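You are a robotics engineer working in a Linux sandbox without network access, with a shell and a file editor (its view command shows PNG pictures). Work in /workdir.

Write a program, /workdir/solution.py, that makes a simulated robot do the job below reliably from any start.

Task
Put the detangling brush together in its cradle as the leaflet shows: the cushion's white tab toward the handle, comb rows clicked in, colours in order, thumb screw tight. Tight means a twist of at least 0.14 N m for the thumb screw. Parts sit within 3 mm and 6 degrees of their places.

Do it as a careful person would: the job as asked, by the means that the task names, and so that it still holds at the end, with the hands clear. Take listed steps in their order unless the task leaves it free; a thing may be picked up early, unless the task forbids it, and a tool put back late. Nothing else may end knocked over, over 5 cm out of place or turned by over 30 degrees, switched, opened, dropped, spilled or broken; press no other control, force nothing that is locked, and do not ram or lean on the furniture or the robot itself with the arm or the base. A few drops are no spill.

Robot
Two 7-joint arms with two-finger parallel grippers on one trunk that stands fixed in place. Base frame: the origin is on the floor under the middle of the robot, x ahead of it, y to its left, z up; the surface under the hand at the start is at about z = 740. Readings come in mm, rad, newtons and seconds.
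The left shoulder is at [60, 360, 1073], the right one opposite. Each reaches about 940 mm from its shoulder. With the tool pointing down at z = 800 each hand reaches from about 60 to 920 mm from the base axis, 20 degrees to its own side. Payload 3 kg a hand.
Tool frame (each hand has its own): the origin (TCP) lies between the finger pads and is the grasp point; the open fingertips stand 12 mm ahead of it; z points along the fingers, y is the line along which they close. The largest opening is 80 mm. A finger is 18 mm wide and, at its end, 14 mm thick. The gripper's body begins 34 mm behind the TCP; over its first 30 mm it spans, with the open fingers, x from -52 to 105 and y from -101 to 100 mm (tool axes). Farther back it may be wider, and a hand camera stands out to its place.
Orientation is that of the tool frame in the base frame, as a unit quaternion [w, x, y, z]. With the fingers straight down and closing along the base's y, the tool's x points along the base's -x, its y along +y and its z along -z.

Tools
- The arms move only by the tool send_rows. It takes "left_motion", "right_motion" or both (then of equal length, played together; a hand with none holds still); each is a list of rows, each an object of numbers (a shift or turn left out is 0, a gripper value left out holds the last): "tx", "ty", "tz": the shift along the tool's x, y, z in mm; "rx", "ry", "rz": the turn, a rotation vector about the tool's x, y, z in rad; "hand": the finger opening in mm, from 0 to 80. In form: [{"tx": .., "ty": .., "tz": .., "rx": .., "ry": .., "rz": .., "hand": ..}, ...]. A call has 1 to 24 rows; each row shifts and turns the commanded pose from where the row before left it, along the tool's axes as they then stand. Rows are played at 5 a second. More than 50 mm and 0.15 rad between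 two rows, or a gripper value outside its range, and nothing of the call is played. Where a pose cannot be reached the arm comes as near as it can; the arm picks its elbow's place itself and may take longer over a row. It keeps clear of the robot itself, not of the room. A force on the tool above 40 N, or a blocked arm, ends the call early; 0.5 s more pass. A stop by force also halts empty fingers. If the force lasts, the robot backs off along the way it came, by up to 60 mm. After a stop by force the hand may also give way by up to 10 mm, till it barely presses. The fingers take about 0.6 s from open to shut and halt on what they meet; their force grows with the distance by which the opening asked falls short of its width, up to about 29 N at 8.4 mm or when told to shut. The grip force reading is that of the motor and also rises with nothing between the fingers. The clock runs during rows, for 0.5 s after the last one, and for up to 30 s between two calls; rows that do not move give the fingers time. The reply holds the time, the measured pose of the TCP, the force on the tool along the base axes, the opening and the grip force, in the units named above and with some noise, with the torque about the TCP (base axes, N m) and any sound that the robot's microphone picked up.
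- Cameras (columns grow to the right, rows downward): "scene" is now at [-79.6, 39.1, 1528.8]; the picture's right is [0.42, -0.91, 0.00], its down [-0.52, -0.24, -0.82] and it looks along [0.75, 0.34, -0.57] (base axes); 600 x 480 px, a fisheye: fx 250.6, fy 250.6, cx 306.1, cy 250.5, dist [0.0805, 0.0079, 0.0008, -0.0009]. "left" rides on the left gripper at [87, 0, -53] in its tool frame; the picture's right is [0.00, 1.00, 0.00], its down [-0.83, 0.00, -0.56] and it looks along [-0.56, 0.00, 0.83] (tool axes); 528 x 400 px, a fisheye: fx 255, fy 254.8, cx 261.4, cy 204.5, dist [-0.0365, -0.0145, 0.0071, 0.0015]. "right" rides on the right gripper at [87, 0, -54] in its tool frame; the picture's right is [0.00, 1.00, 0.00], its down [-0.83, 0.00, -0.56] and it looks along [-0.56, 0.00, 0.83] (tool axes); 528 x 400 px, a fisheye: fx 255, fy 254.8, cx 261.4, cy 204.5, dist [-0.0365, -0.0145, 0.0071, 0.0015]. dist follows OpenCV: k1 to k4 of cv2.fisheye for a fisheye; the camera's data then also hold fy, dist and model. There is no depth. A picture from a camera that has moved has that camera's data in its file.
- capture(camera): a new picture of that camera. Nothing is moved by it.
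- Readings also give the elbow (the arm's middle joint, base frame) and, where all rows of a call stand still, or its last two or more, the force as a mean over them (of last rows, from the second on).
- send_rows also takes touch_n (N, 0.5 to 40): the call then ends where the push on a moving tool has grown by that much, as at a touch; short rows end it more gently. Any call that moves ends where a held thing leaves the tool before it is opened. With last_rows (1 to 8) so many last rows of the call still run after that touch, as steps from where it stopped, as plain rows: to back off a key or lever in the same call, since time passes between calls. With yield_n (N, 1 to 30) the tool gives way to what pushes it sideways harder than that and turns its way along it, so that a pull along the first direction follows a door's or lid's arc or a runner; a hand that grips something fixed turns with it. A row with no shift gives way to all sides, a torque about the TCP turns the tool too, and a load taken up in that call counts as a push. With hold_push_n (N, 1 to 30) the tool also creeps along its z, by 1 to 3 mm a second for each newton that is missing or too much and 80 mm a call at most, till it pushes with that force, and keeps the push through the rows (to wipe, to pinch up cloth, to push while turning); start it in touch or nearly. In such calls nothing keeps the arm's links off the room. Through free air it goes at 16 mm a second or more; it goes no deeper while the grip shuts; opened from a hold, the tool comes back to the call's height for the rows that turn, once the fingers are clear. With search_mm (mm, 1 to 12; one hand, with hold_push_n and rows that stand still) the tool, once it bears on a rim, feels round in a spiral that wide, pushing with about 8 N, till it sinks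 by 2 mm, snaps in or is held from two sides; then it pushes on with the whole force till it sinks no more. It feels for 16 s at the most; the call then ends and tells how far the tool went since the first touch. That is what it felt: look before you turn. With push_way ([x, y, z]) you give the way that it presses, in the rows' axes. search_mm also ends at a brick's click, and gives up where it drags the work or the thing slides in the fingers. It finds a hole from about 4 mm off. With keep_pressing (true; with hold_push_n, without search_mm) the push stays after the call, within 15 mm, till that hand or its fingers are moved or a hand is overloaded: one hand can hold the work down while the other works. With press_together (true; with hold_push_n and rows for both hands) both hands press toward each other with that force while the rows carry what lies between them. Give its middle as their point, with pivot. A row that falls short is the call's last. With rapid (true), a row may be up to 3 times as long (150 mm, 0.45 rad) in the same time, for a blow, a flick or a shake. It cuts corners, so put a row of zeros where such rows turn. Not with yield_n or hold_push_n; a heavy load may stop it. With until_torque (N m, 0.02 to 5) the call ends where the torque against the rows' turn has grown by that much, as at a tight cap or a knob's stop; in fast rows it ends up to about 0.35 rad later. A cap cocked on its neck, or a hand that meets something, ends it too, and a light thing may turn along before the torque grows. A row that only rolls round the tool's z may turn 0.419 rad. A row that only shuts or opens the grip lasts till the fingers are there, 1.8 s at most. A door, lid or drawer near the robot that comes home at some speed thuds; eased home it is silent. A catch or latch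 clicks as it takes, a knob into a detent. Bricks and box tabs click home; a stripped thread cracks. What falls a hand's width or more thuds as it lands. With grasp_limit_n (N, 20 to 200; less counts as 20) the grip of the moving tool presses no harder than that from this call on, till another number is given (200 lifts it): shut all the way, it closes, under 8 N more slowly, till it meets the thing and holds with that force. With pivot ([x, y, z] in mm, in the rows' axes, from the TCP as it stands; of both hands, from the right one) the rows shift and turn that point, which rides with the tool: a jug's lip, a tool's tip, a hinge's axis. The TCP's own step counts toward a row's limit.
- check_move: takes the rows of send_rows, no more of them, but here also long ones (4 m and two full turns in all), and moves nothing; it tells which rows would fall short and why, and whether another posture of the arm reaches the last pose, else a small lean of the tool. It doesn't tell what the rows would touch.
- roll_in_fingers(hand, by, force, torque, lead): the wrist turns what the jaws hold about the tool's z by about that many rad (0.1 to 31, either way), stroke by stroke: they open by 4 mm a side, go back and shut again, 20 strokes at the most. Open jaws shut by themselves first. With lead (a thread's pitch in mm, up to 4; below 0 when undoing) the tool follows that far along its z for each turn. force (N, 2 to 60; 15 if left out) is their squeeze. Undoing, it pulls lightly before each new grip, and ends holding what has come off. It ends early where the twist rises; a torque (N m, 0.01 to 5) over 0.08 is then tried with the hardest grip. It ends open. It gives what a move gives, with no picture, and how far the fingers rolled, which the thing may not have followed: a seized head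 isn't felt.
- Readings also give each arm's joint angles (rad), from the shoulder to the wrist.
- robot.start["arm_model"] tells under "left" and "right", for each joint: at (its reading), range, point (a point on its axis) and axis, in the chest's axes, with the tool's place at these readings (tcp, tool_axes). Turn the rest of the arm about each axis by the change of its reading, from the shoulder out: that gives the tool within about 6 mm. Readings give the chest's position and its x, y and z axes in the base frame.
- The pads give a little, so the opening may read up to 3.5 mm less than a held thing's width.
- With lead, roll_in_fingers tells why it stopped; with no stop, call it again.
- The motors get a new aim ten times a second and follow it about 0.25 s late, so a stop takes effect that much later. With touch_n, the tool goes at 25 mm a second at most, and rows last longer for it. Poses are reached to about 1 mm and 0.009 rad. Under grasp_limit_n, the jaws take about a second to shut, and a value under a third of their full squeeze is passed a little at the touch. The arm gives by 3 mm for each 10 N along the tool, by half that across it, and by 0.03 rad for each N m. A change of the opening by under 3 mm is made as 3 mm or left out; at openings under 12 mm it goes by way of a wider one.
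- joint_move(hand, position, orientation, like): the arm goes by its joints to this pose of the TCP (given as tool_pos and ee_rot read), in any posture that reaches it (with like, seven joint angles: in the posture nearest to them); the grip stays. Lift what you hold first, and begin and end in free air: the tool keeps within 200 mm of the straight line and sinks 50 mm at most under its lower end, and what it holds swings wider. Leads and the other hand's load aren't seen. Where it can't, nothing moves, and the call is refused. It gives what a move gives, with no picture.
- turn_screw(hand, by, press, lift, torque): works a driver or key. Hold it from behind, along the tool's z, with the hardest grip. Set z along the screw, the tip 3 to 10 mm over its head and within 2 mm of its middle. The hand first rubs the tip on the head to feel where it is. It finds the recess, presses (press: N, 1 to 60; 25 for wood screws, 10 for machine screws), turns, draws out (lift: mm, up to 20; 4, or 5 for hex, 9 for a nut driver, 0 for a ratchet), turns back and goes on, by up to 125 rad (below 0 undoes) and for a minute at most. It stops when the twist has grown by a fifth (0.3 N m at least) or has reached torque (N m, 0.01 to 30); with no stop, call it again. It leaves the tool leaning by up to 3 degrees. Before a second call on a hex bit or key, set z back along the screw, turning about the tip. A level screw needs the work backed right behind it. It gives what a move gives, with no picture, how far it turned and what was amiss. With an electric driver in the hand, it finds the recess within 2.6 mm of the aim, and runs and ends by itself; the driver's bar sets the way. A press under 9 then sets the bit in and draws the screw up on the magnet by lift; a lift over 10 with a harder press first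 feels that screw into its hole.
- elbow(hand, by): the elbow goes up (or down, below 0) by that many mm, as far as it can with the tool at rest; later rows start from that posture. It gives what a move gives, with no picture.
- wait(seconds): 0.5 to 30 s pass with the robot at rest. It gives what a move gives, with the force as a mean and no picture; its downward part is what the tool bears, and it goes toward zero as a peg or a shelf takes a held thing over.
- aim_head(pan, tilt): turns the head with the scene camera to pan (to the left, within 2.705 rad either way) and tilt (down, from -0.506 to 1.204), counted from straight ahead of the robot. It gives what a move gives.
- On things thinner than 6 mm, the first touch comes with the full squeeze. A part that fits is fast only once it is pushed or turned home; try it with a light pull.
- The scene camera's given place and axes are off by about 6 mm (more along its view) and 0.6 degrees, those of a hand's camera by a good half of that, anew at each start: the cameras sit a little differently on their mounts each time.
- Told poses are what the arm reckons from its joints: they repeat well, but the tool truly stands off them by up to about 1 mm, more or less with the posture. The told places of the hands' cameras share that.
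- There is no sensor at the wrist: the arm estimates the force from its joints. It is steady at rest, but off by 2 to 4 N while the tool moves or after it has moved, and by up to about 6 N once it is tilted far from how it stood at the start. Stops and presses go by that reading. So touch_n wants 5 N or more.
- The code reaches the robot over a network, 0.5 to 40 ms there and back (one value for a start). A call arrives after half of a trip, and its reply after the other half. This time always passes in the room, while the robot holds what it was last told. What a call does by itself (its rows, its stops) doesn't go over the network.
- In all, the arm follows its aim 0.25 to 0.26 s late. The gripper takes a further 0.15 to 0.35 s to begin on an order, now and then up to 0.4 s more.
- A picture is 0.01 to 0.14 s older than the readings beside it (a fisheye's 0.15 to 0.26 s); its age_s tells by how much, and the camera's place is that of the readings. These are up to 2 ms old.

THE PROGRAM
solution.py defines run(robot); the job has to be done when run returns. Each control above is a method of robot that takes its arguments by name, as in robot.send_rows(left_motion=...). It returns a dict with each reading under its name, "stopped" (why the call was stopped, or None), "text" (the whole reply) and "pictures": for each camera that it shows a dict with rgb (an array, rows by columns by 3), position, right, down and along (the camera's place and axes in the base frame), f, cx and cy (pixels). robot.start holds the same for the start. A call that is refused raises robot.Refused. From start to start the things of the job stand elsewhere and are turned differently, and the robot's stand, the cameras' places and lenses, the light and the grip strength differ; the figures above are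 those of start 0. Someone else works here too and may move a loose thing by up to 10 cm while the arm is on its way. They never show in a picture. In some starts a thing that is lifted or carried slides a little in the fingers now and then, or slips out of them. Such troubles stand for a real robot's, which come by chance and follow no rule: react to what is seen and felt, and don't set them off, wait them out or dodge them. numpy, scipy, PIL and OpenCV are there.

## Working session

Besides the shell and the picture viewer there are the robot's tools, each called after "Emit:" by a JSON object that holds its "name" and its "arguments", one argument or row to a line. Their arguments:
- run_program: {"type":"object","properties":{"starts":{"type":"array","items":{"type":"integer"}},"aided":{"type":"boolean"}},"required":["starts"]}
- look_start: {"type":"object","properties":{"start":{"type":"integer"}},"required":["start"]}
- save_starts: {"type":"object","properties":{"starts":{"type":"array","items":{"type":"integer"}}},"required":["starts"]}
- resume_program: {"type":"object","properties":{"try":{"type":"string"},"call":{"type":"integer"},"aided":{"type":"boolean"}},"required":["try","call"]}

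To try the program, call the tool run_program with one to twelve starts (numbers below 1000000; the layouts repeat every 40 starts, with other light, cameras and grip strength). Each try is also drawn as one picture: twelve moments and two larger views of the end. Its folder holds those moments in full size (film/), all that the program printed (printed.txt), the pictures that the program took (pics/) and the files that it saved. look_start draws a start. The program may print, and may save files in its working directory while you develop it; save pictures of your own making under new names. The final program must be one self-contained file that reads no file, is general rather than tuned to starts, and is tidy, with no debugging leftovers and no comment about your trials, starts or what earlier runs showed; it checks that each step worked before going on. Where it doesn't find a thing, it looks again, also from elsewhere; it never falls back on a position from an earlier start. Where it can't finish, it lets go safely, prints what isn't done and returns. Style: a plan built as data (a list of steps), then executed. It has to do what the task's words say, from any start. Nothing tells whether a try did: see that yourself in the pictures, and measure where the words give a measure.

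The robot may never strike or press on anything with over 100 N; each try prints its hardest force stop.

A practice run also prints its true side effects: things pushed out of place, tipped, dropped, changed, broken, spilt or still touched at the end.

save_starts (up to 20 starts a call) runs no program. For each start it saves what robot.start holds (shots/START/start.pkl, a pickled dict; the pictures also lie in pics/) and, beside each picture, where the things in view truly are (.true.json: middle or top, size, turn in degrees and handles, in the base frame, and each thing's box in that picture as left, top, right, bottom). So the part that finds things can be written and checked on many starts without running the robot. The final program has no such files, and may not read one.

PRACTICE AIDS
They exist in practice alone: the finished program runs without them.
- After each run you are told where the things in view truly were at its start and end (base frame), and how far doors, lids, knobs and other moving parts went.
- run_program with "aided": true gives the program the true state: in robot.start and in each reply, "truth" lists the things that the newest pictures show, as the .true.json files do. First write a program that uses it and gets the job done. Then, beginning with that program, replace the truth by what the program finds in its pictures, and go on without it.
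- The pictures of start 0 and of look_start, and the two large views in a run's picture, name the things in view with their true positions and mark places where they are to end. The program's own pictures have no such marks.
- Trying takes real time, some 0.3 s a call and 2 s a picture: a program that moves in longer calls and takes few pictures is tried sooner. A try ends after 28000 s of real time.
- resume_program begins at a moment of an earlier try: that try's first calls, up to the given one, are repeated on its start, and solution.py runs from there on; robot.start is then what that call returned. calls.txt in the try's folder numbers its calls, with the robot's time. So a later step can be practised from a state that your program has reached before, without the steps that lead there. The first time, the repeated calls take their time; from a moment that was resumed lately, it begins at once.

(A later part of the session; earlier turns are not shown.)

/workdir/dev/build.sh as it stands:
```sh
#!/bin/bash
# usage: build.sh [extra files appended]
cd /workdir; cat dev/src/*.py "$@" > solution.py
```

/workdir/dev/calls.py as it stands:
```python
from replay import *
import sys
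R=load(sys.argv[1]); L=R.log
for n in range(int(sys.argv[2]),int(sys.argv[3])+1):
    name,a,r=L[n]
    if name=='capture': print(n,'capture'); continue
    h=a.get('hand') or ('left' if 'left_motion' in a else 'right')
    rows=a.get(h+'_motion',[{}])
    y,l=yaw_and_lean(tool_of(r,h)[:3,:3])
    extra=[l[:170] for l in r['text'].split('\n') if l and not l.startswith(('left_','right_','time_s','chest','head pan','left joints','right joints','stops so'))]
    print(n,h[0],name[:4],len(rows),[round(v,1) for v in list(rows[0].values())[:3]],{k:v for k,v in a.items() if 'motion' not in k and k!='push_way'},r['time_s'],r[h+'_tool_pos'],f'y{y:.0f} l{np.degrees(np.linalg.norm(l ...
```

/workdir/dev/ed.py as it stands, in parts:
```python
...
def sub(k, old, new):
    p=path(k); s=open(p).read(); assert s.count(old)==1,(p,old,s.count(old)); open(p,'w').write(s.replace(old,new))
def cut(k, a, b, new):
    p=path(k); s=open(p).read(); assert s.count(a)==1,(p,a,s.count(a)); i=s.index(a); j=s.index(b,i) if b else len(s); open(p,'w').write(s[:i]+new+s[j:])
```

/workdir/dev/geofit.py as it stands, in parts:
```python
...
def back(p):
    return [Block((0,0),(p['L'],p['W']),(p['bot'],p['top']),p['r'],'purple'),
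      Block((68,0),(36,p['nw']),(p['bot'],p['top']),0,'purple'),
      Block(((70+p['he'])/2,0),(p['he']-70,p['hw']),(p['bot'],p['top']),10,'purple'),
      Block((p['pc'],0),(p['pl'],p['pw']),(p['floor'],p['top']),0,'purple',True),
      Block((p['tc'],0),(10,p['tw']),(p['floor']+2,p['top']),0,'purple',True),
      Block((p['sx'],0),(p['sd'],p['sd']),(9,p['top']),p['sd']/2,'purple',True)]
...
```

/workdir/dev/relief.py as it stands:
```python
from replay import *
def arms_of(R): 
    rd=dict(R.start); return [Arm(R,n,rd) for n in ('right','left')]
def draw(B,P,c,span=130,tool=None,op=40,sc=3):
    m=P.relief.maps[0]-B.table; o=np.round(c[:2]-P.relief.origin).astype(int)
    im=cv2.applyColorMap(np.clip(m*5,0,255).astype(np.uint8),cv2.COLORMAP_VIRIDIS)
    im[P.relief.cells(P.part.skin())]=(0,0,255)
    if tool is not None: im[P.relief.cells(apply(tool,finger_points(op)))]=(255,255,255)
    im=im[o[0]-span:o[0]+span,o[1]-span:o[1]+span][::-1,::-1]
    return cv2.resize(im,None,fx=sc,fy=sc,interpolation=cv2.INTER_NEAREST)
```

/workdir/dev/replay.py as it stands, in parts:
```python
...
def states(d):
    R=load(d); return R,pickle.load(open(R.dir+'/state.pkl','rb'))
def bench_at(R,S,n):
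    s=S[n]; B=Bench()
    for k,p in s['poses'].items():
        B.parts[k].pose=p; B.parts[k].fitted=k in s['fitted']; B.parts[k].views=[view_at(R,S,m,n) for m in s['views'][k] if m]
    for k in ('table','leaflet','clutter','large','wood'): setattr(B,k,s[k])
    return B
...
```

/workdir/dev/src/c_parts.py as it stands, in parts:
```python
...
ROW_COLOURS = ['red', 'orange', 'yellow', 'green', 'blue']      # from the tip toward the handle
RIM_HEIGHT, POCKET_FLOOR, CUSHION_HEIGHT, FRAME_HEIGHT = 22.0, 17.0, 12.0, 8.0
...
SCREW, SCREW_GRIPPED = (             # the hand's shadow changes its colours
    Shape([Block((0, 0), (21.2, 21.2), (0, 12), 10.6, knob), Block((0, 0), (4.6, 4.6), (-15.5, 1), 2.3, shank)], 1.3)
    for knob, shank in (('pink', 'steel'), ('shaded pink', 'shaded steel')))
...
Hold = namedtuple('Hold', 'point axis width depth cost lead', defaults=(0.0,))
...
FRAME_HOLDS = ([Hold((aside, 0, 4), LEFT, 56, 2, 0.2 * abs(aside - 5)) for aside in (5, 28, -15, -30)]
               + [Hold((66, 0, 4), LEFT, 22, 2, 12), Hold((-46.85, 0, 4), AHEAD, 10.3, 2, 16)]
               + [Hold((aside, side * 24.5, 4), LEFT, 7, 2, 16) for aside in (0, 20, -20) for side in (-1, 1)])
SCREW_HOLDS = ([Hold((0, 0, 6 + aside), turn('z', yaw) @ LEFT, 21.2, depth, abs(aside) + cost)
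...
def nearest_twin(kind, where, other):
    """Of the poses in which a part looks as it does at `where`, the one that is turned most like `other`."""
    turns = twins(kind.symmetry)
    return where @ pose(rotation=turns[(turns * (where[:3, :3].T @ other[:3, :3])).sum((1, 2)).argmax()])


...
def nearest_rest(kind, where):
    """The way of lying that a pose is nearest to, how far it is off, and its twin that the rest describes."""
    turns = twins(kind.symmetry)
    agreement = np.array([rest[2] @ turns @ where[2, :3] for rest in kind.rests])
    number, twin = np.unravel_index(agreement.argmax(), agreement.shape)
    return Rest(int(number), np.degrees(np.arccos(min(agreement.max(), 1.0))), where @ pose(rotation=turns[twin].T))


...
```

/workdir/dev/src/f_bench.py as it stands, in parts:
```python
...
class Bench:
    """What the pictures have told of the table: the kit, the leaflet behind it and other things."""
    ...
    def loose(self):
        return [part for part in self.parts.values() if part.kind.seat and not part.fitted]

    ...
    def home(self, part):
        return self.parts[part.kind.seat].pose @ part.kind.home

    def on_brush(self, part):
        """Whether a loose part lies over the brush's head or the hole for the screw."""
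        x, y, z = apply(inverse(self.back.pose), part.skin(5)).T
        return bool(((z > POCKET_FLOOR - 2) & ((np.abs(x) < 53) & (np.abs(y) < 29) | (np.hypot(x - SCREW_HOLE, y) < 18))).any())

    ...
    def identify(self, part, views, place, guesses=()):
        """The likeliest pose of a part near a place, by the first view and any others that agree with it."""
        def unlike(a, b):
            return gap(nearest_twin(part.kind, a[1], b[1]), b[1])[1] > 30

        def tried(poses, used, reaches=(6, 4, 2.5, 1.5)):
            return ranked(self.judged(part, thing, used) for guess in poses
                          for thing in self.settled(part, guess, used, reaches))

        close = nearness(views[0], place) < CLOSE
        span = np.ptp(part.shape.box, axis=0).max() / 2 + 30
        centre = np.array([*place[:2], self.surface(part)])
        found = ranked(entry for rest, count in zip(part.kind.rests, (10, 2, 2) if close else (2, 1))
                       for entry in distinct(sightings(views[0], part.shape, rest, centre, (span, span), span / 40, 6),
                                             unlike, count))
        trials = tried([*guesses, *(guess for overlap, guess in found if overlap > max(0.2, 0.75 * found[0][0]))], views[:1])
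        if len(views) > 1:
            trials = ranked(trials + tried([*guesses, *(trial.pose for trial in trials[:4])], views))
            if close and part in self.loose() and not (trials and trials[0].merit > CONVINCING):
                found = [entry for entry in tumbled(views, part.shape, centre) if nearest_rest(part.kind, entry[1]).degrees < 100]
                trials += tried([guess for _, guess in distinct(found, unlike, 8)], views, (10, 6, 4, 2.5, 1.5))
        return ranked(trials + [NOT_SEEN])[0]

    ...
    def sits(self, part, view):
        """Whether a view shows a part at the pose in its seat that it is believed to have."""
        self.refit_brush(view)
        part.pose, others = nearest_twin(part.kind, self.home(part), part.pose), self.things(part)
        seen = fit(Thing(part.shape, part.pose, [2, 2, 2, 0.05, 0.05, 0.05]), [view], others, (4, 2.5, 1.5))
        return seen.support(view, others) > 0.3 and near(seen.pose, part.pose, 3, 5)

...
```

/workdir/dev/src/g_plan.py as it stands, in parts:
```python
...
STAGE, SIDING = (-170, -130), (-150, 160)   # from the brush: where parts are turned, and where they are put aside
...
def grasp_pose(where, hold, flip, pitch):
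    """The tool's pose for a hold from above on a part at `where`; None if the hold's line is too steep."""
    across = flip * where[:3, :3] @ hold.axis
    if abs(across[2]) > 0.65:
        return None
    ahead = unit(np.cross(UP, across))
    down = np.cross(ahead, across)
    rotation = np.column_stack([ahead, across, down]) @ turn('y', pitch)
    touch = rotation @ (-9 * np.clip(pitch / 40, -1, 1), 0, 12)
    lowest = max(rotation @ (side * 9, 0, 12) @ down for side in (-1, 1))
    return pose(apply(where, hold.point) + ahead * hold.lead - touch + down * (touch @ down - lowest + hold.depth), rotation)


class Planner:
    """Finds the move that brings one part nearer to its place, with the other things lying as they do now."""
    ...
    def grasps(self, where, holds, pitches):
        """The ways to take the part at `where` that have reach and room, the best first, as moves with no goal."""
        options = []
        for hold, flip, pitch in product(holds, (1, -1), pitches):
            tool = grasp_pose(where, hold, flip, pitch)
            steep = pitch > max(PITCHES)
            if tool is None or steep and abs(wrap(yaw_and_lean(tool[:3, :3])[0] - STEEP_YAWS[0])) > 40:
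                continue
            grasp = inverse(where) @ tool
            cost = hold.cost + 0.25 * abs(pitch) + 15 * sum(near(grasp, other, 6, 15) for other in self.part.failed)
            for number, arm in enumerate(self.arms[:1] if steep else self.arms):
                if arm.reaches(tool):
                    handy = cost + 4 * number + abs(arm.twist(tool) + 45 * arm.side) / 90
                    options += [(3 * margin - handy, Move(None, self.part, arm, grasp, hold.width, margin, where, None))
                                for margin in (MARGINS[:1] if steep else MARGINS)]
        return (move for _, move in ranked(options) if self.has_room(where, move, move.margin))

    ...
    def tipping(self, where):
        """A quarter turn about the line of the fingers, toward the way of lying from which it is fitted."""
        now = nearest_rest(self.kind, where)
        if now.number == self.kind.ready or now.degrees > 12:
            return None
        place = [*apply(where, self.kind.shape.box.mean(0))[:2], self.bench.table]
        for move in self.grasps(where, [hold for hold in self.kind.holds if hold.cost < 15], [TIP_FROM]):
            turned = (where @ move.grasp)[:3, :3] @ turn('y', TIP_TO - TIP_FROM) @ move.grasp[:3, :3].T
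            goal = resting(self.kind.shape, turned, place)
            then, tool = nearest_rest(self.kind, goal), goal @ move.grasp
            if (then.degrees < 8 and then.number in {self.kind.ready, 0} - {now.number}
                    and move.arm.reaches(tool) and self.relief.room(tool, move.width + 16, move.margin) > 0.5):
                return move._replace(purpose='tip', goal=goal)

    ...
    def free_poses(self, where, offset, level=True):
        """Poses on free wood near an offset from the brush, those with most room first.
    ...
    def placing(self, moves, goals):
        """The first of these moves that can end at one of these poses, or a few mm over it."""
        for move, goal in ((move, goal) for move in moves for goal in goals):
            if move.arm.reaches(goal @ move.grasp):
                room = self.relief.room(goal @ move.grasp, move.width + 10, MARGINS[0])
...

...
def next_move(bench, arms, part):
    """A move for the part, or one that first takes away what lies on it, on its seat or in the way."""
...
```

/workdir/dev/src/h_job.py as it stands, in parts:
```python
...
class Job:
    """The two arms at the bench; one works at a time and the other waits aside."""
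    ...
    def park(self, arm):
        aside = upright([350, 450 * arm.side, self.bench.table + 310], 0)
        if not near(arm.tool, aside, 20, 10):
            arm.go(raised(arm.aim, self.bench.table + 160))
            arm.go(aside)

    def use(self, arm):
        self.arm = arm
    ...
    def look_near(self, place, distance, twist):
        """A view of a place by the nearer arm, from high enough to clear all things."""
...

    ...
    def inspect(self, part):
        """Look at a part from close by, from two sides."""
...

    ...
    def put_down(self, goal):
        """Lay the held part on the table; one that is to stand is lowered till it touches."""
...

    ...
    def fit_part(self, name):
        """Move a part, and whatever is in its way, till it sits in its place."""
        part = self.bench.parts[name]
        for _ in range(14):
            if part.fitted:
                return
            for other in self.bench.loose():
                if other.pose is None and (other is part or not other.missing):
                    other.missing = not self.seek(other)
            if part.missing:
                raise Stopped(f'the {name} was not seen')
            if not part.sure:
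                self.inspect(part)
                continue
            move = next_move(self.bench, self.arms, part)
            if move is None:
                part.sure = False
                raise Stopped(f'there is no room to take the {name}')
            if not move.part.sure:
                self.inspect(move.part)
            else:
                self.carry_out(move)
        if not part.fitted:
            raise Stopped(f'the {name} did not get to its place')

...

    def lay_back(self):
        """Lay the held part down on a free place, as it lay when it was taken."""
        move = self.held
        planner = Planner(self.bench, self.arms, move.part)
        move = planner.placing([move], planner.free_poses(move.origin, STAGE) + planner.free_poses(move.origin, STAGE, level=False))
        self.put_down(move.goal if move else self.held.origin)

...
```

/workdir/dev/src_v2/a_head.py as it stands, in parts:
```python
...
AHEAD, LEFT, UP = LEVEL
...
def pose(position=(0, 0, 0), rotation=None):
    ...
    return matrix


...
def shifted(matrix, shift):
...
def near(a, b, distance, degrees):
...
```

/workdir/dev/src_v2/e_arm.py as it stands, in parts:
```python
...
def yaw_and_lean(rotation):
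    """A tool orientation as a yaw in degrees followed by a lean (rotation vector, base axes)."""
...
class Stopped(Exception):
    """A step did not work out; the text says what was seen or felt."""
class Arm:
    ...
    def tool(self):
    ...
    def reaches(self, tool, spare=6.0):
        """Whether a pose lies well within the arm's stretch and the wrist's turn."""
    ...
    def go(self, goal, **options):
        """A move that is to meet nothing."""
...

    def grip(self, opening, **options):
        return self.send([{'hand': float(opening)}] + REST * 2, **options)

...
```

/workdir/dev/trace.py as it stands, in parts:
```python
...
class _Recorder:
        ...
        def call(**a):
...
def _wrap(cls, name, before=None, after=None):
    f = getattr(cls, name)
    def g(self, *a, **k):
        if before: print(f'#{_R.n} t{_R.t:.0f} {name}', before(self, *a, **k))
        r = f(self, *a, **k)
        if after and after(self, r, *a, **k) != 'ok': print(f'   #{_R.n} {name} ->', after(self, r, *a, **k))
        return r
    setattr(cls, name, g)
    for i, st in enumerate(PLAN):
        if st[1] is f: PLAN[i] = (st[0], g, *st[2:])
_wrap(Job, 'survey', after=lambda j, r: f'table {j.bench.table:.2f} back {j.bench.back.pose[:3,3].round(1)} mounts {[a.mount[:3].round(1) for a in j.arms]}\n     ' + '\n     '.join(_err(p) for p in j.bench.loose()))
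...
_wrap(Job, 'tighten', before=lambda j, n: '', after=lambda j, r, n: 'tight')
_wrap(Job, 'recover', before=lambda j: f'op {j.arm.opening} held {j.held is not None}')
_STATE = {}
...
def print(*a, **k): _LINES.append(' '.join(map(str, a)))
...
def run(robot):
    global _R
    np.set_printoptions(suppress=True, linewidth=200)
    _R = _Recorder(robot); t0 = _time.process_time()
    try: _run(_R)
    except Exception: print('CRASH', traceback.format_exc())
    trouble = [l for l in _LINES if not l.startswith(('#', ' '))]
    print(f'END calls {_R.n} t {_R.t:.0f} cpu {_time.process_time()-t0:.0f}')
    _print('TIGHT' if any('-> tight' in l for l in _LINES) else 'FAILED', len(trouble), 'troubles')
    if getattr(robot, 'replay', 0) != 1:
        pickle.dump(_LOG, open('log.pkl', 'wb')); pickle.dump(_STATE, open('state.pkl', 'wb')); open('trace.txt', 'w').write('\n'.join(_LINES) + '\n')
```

```bash
cd /workdir; ./py dev/calls.py 021_start30 0 118 j | grep " l \| r " | grep -v "\[0.0\]" | sed 's/{.*}//; s/\[[-0-9., ]*\] [0-9.]*  \[/[/' | cut -c1-170 | head -64
```

```text
0 r star 1 []  0.0 [539.5, -165.6, 1044.0] y0 l0 [0.302, -0.061, 0.082, 2.213, 0.005, 0.988, 0.38]
3 r send 1 [0.0, 0.0, 0.0]  2.4 [539.4, -165.8, 1044.0] y0 l0 [0.302, -0.061, 0.082, 2.213, 0.005, 0.988, 0.38]
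4 r send 8 [23.7, -35.5, -0.8]  4.5 [349.1, -449.3, 1049.6] y0 l0 [-0.026, -0.815, -0.267, 2.819, -0.208, 1.126, -0.122]
5 l send 1 [0.0, 0.0, -2.0]  5.2 [524.3, 327.7, 1014.9] y0 l0 [-0.012, -0.175, 0.08, 2.423, 0.017, 0.894, 0.056]
6 l send 4 [6.5, -41.7, -0.0]  6.7 [498.2, 160.6, 1014.5] y-0 l12 [0.141, -0.024, 0.257, 2.217, 0.093, 1.145, 0.349]
9 l send 1 [0.1, 0.0, -0.3]  8.4 [498.4, 160.7, 1015.6] y-0 l12 [0.141, -0.028, 0.255, 2.217, 0.094, 1.147, 0.349]
10 l send 4 [-39.1, 0.1, -8.3]  9.8 [658.4, 161.5, 1015.1] y-0 l12 [0.129, 0.426, 0.206, 1.604, -0.019, 1.321, 0.332]
13 l send 8 [3.4, -11.8, 26.3]  12.8 [588.3, 67.3, 815.2] y56 l0 [0.463, 0.555, 0.044, 2.009, -0.042, 0.574, 1.52]
16 l send 12 [-0.0, 0.0, 0.0]  16.7 [588.6, 66.6, 815.4] y-29 l0 [0.185, 0.586, 0.319, 1.993, -0.302, 0.613, 0.194]
19 l send 9 [0.0, 0.0, 0.0]  20.1 [588.2, 66.7, 815.6] y-89 l22 [0.25, 0.689, 0.374, 1.782, -0.644, 1.047, -0.553]
22 l send 6 [0.0, 0.0, 0.0]  22.7 [588.4, 66.9, 814.9] y-89 l18 [-0.257, 0.7, 0.695, 2.096, -0.335, 0.393, -0.958]
25 l send 7 [0.0, 0.0, -0.0]  25.6 [588.5, 66.7, 815.0] y-129 l0 [-0.115, 0.684, 0.632, 1.974, -0.628, 0.684, -1.342]
28 l send 9 [0.0, -0.0, 0.0]  28.9 [587.9, 66.7, 815.9] y166 l0 [-0.267, 0.775, 0.805, 1.953, -0.808, 0.773, -2.37]
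31 l send 2 [-0.0, 0.0, -42.4]  30.7 [587.8, 67.2, 900.1] y166 l0 [-0.387, 0.639, 0.965, 1.976, -0.684, 0.89, -2.438]
32 l send 24 [-12.0, -11.6, -5.6]  36.0 [376.2, 407.1, 1033.9] y-22 l0 [-0.909, -0.911, 0.726, 2.775, 0.604, 1.204, -1.031]
33 l send 3 [13.4, 9.9, -5.6]  37.2 [349.6, 449.5, 1050.4] y0 l0 [-1.042, -0.993, 0.674, 2.784, 0.583, 1.285, -0.81]
34 r send 1 [0.0, 0.0, 0.0]  37.9 [349.9, -449.5, 1050.4] y0 l0 [-0.026, -0.81, -0.262, 2.813, -0.209, 1.129, -0.12]
35 r send 9 [-16.5, 38.9, 4.0]  40.2 [498.6, -98.6, 1013.9] y-0 l12 [0.337, 0.058, 0.171, 2.121, 0.096, 1.155, 0.464]
38 r send 1 [0.2, -0.0, -0.9]  41.9 [498.4, -99.6, 1015.1] y-0 l12 [0.335, 0.052, 0.171, 2.124, 0.099, 1.154, 0.461]
39 r send 4 [-39.1, 0.2, -8.3]  43.2 [659.4, -98.8, 1015.1] y0 l12 [0.291, 0.497, 0.122, 1.485, 0.03, 1.358, 0.394]
42 r send 7 [3.8, 23.7, 30.1]  46.1 [588.0, 66.4, 814.8] y-46 l0 [0.702, 0.737, -0.024, 1.672, 0.026, 0.738, 1.468]
45 r send 12 [0.0, 0.1, -0.0]  49.9 [588.3, 67.5, 815.3] y39 l0 [0.463, 0.756, 0.248, 1.665, -0.255, 0.754, 0.148]
48 r send 9 [-0.0, -0.0, 0.0]  53.2 [588.0, 67.3, 814.8] y99 l22 [0.552, 0.88, 0.274, 1.41, -0.574, 1.173, -0.668]
51 r send 6 [-0.0, -0.0, -0.0]  56.6 [588.3, 67.7, 815.2] y99 l18 [0.08, 0.827, 0.604, 1.791, -0.269, 0.529, -1.011]
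54 r send 7 [0.0, -0.0, 0.0]  59.6 [587.9, 67.9, 814.9] y139 l0 [0.213, 0.836, 0.546, 1.648, -0.559, 0.819, -1.426]
57 r send 9 [0.0, 0.0, -0.0]  63.1 [588.1, 68.4, 814.6] y-156 l0 [0.08, 0.915, 0.719, 1.632, -0.742, 0.883, -2.471]
60 r send 19 [0.2, -0.0, 1.0]  69.0 [590.5, 69.6, 798.4] y90 l0 [0.339, 0.827, 0.391, 1.637, -0.414, 0.759, -0.653]
61 r send 7 [0.0, -0.0, 2.9]  71.7 [590.8, 69.3, 778.3] y90 l0 [0.351, 0.866, 0.375, 1.623, -0.426, 0.733, -0.648]
62 r send 22 [0.0, 0.0, 1.0]  75.1 [591.5, 69.3, 768.9] y90 l0 [0.6, -1.0, 0.6] 0.0 ["stopped in row 14 (right hand): the force on the tool changed by as much as was aske
63 r send 2 [0.2, 0.4, -25.1]  76.1 [589.8, 68.6, 818.9] y90 l0 [0.333, 0.785, 0.401, 1.649, -0.4, 0.792, -0.658]
64 r send 2 [0.0, 0.0, -40.5]  100.6 [590.1, 68.2, 900.2] y90 l0 [0.298, 0.648, 0.45, 1.658, -0.339, 0.916, -0.693]
65 r send 14 [37.0, 17.2, -10.7]  103.9 [350.2, -450.7, 1049.8] y0 l0 [-0.353, -0.785, 0.045, 2.82, 0.042, 1.103, -0.34]
66 l send 11 [-12.1, -35.7, 21.5]  107.7 [483.3, 57.0, 816.6] y-36 l0 [-1.401, -0.803, 2.07, 2.231, 1.077, 0.798, -0.702]
69 l send 11 [-0.1, 0.0, -0.0]  113.3 [483.7, 55.9, 815.8] y-111 l0 [-1.543, -0.658, 2.222, 2.248, 0.902, 0.672, -1.918]
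72 l send 2 [-0.0, -0.0, -42.0]  116.4 [484.1, 55.6, 900.1] y-111 l0 [-1.339, -0.503, 1.963, 2.279, 0.688, 0.782, -1.782]
73 l send 16 [20.1, -16.5, -9.4]  120.1 [350.3, 450.6, 1050.2] y0 l0 [-1.079, -1.005, 0.7, 2.777, 0.606, 1.302, -0.836]
74 r send 14 [-9.6, 36.3, 18.8]  123.7 [483.8, 58.7, 786.5] y90 l0 [0.379, 0.653, 0.389, 2.002, -0.442, 0.578, -0.497]
76 r send 3 [-0.4, -0.1, -1.8]  125.9 [484.1, 58.5, 789.2] y90 l0 [0.374, 0.646, 0.393, 2.011, -0.442, 0.564, -0.497]
79 r send 1 [-0.7, 0.5, 4.2]  128.7 [483.4, 59.8, 784.4] y90 l0 [0.38, 0.658, 0.387, 2.005, -0.447, 0.559, -0.492]
80 r send 7 [0.0, -0.0, 2.8]  130.8 [483.8, 58.5, 765.5] y90 l0 [0.379, 0.703, 0.382, 1.986, -0.489, 0.545, -0.464]
81 r send 7 [-0.0, 0.0, 0.9]  132.7 [483.8, 59.4, 758.9] y90 l0 [0.386, 0.719, 0.375, 1.977, -0.494, 0.539, -0.461]
83 r send 3 [0.0, 0.0, -12.7]  135.5 [483.5, 58.7, 796.9] y90 l0 [0.351, 0.635, 0.421, 2.009, -0.452, 0.593, -0.49]
84 r send 3 [-3.2, -35.6, -7.1]  136.6 [590.5, 68.7, 817.9] y90 l0 [0.325, 0.791, 0.41, 1.646, -0.414, 0.791, -0.649]
87 r send 1 [-0.0, -0.7, -0.1]  138.4 [592.4, 69.2, 817.8] y90 l0 [0.326, 0.794, 0.408, 1.639, -0.414, 0.794, -0.651]
88 r send 11 [-0.0, 0.0, 2.8]  141.1 [591.5, 68.4, 787.2] y90 l0 [0.342, 0.85, 0.386, 1.625, -0.433, 0.75, -0.641]
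91 r send 1 [0.2, 0.2, 1.9]  142.9 [591.8, 68.5, 785.0] y90 l0 [0.344, 0.855, 0.384, 1.623, -0.435, 0.749, -0.641]
92 r send 11 [-0.0, 0.0, 1.0]  145.6 [591.4, 68.3, 775.8] y90 l0 [0.349, 0.874, 0.377, 1.614, -0.438, 0.74, -0.639]
94 r send 3 [49.0]  149.3 [591.9, 69.2, 775.9] y90 l0 [0.351, 0.874, 0.377, 1.614, -0.44, 0.74, -0.637]
95 r send 4 [0.0, -0.0, -10.0]  150.6 [591.4, 68.5, 811.4] y90 l0 [0.332, 0.803, 0.401, 1.642, -0.415, 0.784, -0.649]
99 r send 2 [0.2, -0.1, -44.3]  153.6 [590.8, 68.2, 899.5] y90 l0 [0.293, 0.651, 0.457, 1.656, -0.349, 0.916, -0.686]
100 r send 14 [37.1, 17.2, -10.6]  157.0 [349.3, -449.4, 1048.7] y-0 l0 [-0.358, -0.787, 0.052, 2.822, 0.049, 1.107, -0.34]
101 l send 12 [-29.2, -26.2, 15.1]  160.8 [700.4, 134.9, 869.5] y-19 l0 [-2.028, -0.958, 2.157, 1.627, 0.892, 1.07, -0.482]
103 l send 12 [-0.1, 0.1, 4.6]  165.6 [702.0, 135.3, 814.1] y-19 l0 [-2.07, -1.045, 2.22, 1.602, 0.956, 1.005, -0.504]
106 l send 11 [-0.1, 0.1, 0.0]  174.3 [703.4, 135.6, 813.9] y-95 l0 [-2.175, -0.941, 2.382, 1.621, 0.782, 0.902, -1.745]
109 l send 4 [2.5, -1.6, 7.7]  181.2 [698.2, 146.6, 783.0] y-65 l0 [-2.149, -1.023, 2.339, 1.627, 0.902, 0.904, -1.304]
112 l send 1 [-0.0, 0.1, 3.8]  185.7 [698.4, 145.8, 779.4] y-65 l1 [-2.149, -1.037, 2.337, 1.611, 0.89, 0.918, -1.293]
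113 l send 7 [-0.0, 0.0, 2.9]  187.6 [698.1, 146.5, 759.3] y-65 l1 [-2.164, -1.073, 2.358, 1.595, 0.911, 0.895, -1.3]
114 l send 6 [-0.0, 0.0, 1.0]  189.3 [698.1, 146.7, 753.5] y-65 l1 [-2.169, -1.084, 2.365, 1.588, 0.918, 0.89, -1.304]
116 l send 3 [0.2, -0.1, -14.9]  192.1 [697.9, 146.6, 797.7] y-65 l1 [-2.143, -0.997, 2.328, 1.628, 0.859, 0.932, -1.283]
117 l send 24 [-2.8, -15.6, 0.1]  197.4 [385.8, -70.1, 798.3] y120 l7 [-1.859, -0.48, 2.841, 2.3, 0.504, 0.29, -3.637]
118 l send 7 [-0.6, -0.0, 4.4]  199.1 [385.2, -70.9, 777.8] y120 l6 [0.5, -1.3, 1.0] 36.3 ['left hand out of reach, approached as far as the arm can: row 6 (row 6: joint 
```

```bash
cd /workdir; cp -r dev/src dev/src_v3; cat dev/ed.py; cat > /tmp/e.py <<'E'
from ed import *
sub('e', '''    def grip(self, opening, **options):''', '''    def unwind(self, goal):
        """Go to a pose in free air by the joints, into the posture that is most like the one at the start."""
        x, y, z, w = map(float, Rotation.from_matrix(goal[:3, :3]).as_quat())
        self.call('joint_move', hand=self.name, position=goal[:3, 3].tolist(), orientation=[w, x, y, z],
                  like=list(map(float, self.robot.start[self.name + '_joint angles'])))

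    def grip(self, opening, **options):''')
sub('h', '''            arm.go(aside)
''', '''            arm.go(aside)
            arm.unwind(aside)
''')
sub('h', '''                self.inspect(part)
                continue
            move = next_move''', '''                self.inspect(part)
                continue
            if self.bench.caught(part):
                part.pose, part.fitted = self.bench.home(part), True
                return
            move = next_move''')
sub('f', '''    def on_brush(self, part):''', '''    def caught(self, part):
        """Whether the screw stands in its hole, where it can't be lifted without the brush."""
        return part.shape is SCREW and near(nearest_twin(part.kind, part.pose, self.home(part)), self.home(part), 5, 12)

    def on_brush(self, part):''')
sub('f', '''        span = np.ptp(part.shape.box, axis=0).max() / 2 + 30
        centre''', '''        if part in self.loose() and self.parts[part.kind.seat].fitted and np.hypot(*(self.home(part)[:3, 3] - place)[:2]) < 40:
            guesses = [*guesses, self.home(part)]
        span = np.ptp(part.shape.box, axis=0).max() / 2 + 30
        centre''')
sub('g', '''            if (then.degrees < 8 and then.number in {self.kind.ready, 0} - {now.number}
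                    and move.arm.reaches(tool) and self.relief.room(tool, move.width + 16, move.margin) > 0.5):
                return move._replace(purpose='tip', goal=goal)''', '''            if then.degrees < 8 and then.number in {self.kind.ready, 0} - {now.number} and move.arm.reaches(tool):
                room = self.relief.room(tool, move.width + 16, move.margin)
                if room > 0.5:
                    return move._replace(purpose='tip', goal=goal)
                if room > -7 and then.number != self.kind.ready:
                    return move._replace(purpose='shift', goal=shifted(goal, UP * (1 - room)))''')
sub('g', 'if abs(across[2]) > 0.65:', 'if abs(across[2]) > 0.72:')
sub('g', '''            cost = hold.cost + 0.25 * abs(pitch) + 15 * sum(near(grasp, other, 6, 15) for other in self.part.failed)
''', '''            cost = (hold.cost + 0.25 * abs(pitch) + 0.6 * hold.width * abs(tool[2, 1])
                    + 15 * sum(near(grasp, other, 6, 15) for other in self.part.failed))
''')
sub('c', '''               + [Hold((66, 0, 4), LEFT, 22, 2, 12), Hold((-46.85, 0, 4), AHEAD, 10.3, 2, 16)]
''', '''               + [Hold((66, 0, 4), LEFT, 22, 2, 12)]
               + [Hold((-46.85, aside, 4), AHEAD, 10.3, 2, 16) for aside in (0, 10, -10)]
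               + [Hold((along, side * aside, 4), UP, FRAME_HEIGHT, 2, 14)
                  for along, aside in ((67, 0), (47, 18), (-47, 18), (0, 23)) for side in (-1, 1)]
''')
E
./py /tmp/e.py; dev/build.sh dev/trace.py; cat > /tmp/t.py <<'E'
from replay import *
from relief import arms_of
for d,n,name in (('022_start33',None,'red row'),('022_start36',561,'frame'),('022_start44',None,'frame')):
    R,S=states(d); n=n or max(S); B=bench_at(R,S,n); arms=arms_of(R); p=B.parts[name]
    m=next_move(B,arms,p)
    print(d, m and (m.purpose,m.part.name,m.arm.name,m.width,m.margin,m.grasp[:3,3].round(1),nearest_rest(p.kind,m.goal)[:2],m.goal[:3,3].round(1), yaw_and_lean((m.origin@m.grasp)[:3,:3])))
E
./py /tmp/t.py
```

```text
P='/workdir/dev/src/'
import glob
def path(k): return glob.glob(P+k+'_*.py')[0] if len(k)==1 else k
def sub(k, old, new):
    p=path(k); s=open(p).read(); assert s.count(old)==1,(p,old,s.count(old)); open(p,'w').write(s.replace(old,new))
def cut(k, a, b, new):
    p=path(k); s=open(p).read(); assert s.count(a)==1,(p,a,s.count(a)); i=s.index(a); j=s.index(b,i) if b else len(s); open(p,'w').write(s[:i]+new+s[j:])
022_start33 ('shift', 'red row', 'right', 32.5, 5.0, array([ 3.7, 11.7, 16.2]), (0, np.float64(3.9999998569196387)), array([ 455.5, -261.8,  751.8]), (90.0000000000065, array([-0.89011792, -0.        ,  0.        ])))
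022_start36 ('shift', 'frame', 'right', 10.3, 5.0, array([-46.9,  15.8,  12.1]), (0, np.float64(0.0)), array([422.4, -48.7, 744.3]), (3.687747069727578, array([ 0.23178405,  0.01493903, -0.        ])))
022_start44 ('shift', 'frame', 'right', 8.0, 5.0, array([46.3, 28. ,  4. ]), (0, np.float64(48.816286815311486)), array([ 424.4, -148.1,  763.2]), (90.05796095210599, array([-0.00072714,  0.71879103,  0.        ])))
```

```bash
cd /workdir; cat > /tmp/e.py <<'E'
from ed import *
cut('h', '''    def lay_back(self):''', None, '''    def check(self):
        """See from up to three sides that the comb rows and the frame are still in their places."""
        unseen = [part for part in self.bench.parts.values() if part.kind.seat == 'cushion']
        for twist in (0, 75, -60):
            view = self.look_near(self.bench.back.pose[:3, 3], 120, twist)
            unseen = [part for part in unseen if not self.bench.sits(part, view)]
            if not unseen:
                return
        raise Stopped('not seen in place: ' + ', '.join(part.name for part in unseen))

    def withdraw(self):
        for arm in self.arms:
            self.park(arm)

    # ---- troubles

    def lay_back(self):
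        """Rise clear and lay what the hand still holds on a free place, as it lay when it was taken."""
        self.arm.move(shifted(self.arm.aim, UP * 25), step=10)
        move = self.held
        if move and self.arm.opening > max(move.width - 6, 1.5):
            planner = Planner(self.bench, self.arms, move.part)
            goals = [goal for level in (True, False) for goal in planner.free_poses(move.origin, STAGE, level)]
            self.put_down((planner.placing([move], goals) or move._replace(goal=move.origin)).goal)

    def give_up_part(self):
        """Open a hand that has lost its part or can't lay it down; the part will be sought from there."""
        if self.held:
            self.held.part.place, self.held = np.append(self.arm.tool[:2, 3], self.bench.table), None
            self.arm.grip(min(self.arm.opening + 8, 80))

    def attempt(self, words, action, *arguments):
        """Carry out a step and tell whether it worked; if not, say why."""
        try:
            action(self, *arguments)
        except Exception as trouble:
            print(f'{words}: {trouble}')
            return False
        return True


PLAN = [
    ('find the parts', Job.survey),
    ('put the cushion in, tab toward the handle', Job.fit_part, 'cushion'),
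    *[(f'click the {colour} comb row in', Job.fit_part, f'{colour} row') for colour in ROW_COLOURS],
    ('lay the frame on', Job.fit_part, 'frame'),
    ('set the thumb screw in its hole', Job.fit_part, 'thumb screw'),
    ('tighten the thumb screw', Job.tighten, 'thumb screw'),
    ('look the brush over', Job.check),
    ('take the hands away', Job.withdraw),
]
RECOVERY = [
    ('lay the held part down', Job.lay_back),
    ('let go', Job.give_up_part),
    ('take the hands away', Job.withdraw),
]
ATTEMPTS = 6


def run(robot):
    job = Job(robot)
    for number, step in enumerate(PLAN):
        for _ in range(ATTEMPTS):
            if job.attempt(*step):
                break
            for remedy in RECOVERY:
                job.attempt(*remedy)
        else:
            print('Not done: ' + '; '.join(words for words, *_ in PLAN[number:]))
            return
    print('The brush is together and its screw is tight.')
''')
sub('dev/trace.py', "_wrap(Job, 'recover', before=lambda j: f'op {j.arm.opening} held {j.held is not None}')",
'''_wrap(Job, 'lay_back', before=lambda j: f'op {j.arm.opening} held {j.held is not None}')
_wrap(Job, 'check', after=lambda j, r: 'checked')
def _attempt(j, words, action, *a):
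    try: action(j, *a)
    except Exception as e:
        print(f'{words}: {e}')
        if not isinstance(e, (Stopped, j.robot.Refused)): print('BUG', traceback.format_exc())
        return False
    return True
Job.attempt = _attempt''')
sub('dev/trace.py', '''    for i, st in enumerate(PLAN):
        if st[1] is f: PLAN[i] = (st[0], g, *st[2:])''', '''    for plan in (PLAN, RECOVERY):
        for i, st in enumerate(plan):
            if st[1] is f: plan[i] = (st[0], g, *st[2:])''')
sub('dev/trace.py', "not l.startswith(('#', ' '))]", "not l.startswith(('#', ' ', 'The brush is'))]")
E
./py /tmp/e.py; dev/build.sh dev/trace.py; ./py -c "import solution"
sed -n 1,60p dev/obstest.py
```

```text
"""re-run observe() on logged inspect/approach views; usage: obstest.py RUNGLOB [odd|all] [part]"""
from replay import *
import time
def tname(n): return {'cushion': 'brush cushion', 'frame': 'brush frame'}.get(n, n.replace(' row', ' comb row'))
def cases(d):
    R,S=states(d)
    for n in sorted(S):
        s=S[n]
        if s['caller'] not in('approach','look_near') or s['held']: continue
        tr=R.log[n][2].get('truth') or []
        r=next(l[2] for l in R.log[n::-1] if 'right_ee_rot' in l[2]); tool=tool_of(r,R.log[n][1]['camera'])
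        best=None
        for k,p in s['poses'].items():
            if p is None or k in s['fitted'] or not KIT[k].seat: continue
            m=apply(inverse(tool),apply(p,KIT[k].shape.box.mean(0)))
            dist=np.hypot(m[0],m[1])
            if dist<30 and (best is None or dist<best[0]): best=(dist,k)
        t=best and next((o for o in tr if o['name']==tname(best[1])),None)
        if t: yield R,S,n,best[1],t
def tilt_of(p): return np.degrees(np.arccos(np.clip(p.pose[2,2],-1,1)))
if __name__=='__main__':
    mode=sys.argv[2] if len(sys.argv)>2 else 'odd'; bad=tot=0; merits=[]
    for d in sorted(glob.glob('/workdir/runs/'+sys.argv[1])):
        seen={}
        for R,S,n,k,t in cases(d):
            flatz={'cushion':746,'frame':744,'thumb screw':751}.get(k,744)
            odd=not(t['tilt'] in(0,90,180) and (abs(t['centre'][2]-flatz)<1.5 or t['centre'][2] in(757,754)))
            if len(sys.argv)>3 and sys.argv[3] not in k: continue
            key=(k,tuple(np.round(np.array(t['centre'])/10)))
            seen[key]=seen.get(key,0)+1
            if mode=='odd' and not odd or seen[key]>4 or mode=='some' and (n%7): continue
            B=bench_at(R,S,n); p=B.parts[k]; v=view_at(R,S,n); t0=time.time(); B.observe(v,p); tot+=1
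            if p.pose is None: print(os.path.basename(d),n,k,'LOST',t['centre'],t['tilt']); bad+=1; continue
            e=p.middle-t['centre']; dt=tilt_of(p)-t['tilt']; p.slack=np.zeros(6); m=B.judged(p,p,p.views).merit
            wrong=np.abs(e).max()>2.6 or abs(dt)>7; bad+=wrong
            if len(p.views)>1 and not wrong: merits.append(m)
            if wrong or mode=='odd': print(os.path.basename(d),n,k,'err',e.round(1),'tilt %.0f/%d'%(tilt_of(p),t['tilt']),'z',t['centre'][2],'nv',len(p.views),'merit %.2f'%m,'%.1fs'%(time.time()-t0),'WRONG'*int(wrong))
    print('bad',bad,'of',tot,'merit pct',np.percentile(merits,[2,10,25,50]).round(2) if merits else '')
```

```bash
cd /workdir; (nohup ./py dev/obstest.py '021_start*' some > /tmp/obs_some.txt 2>&1 &)
```

```text
(no output)
```

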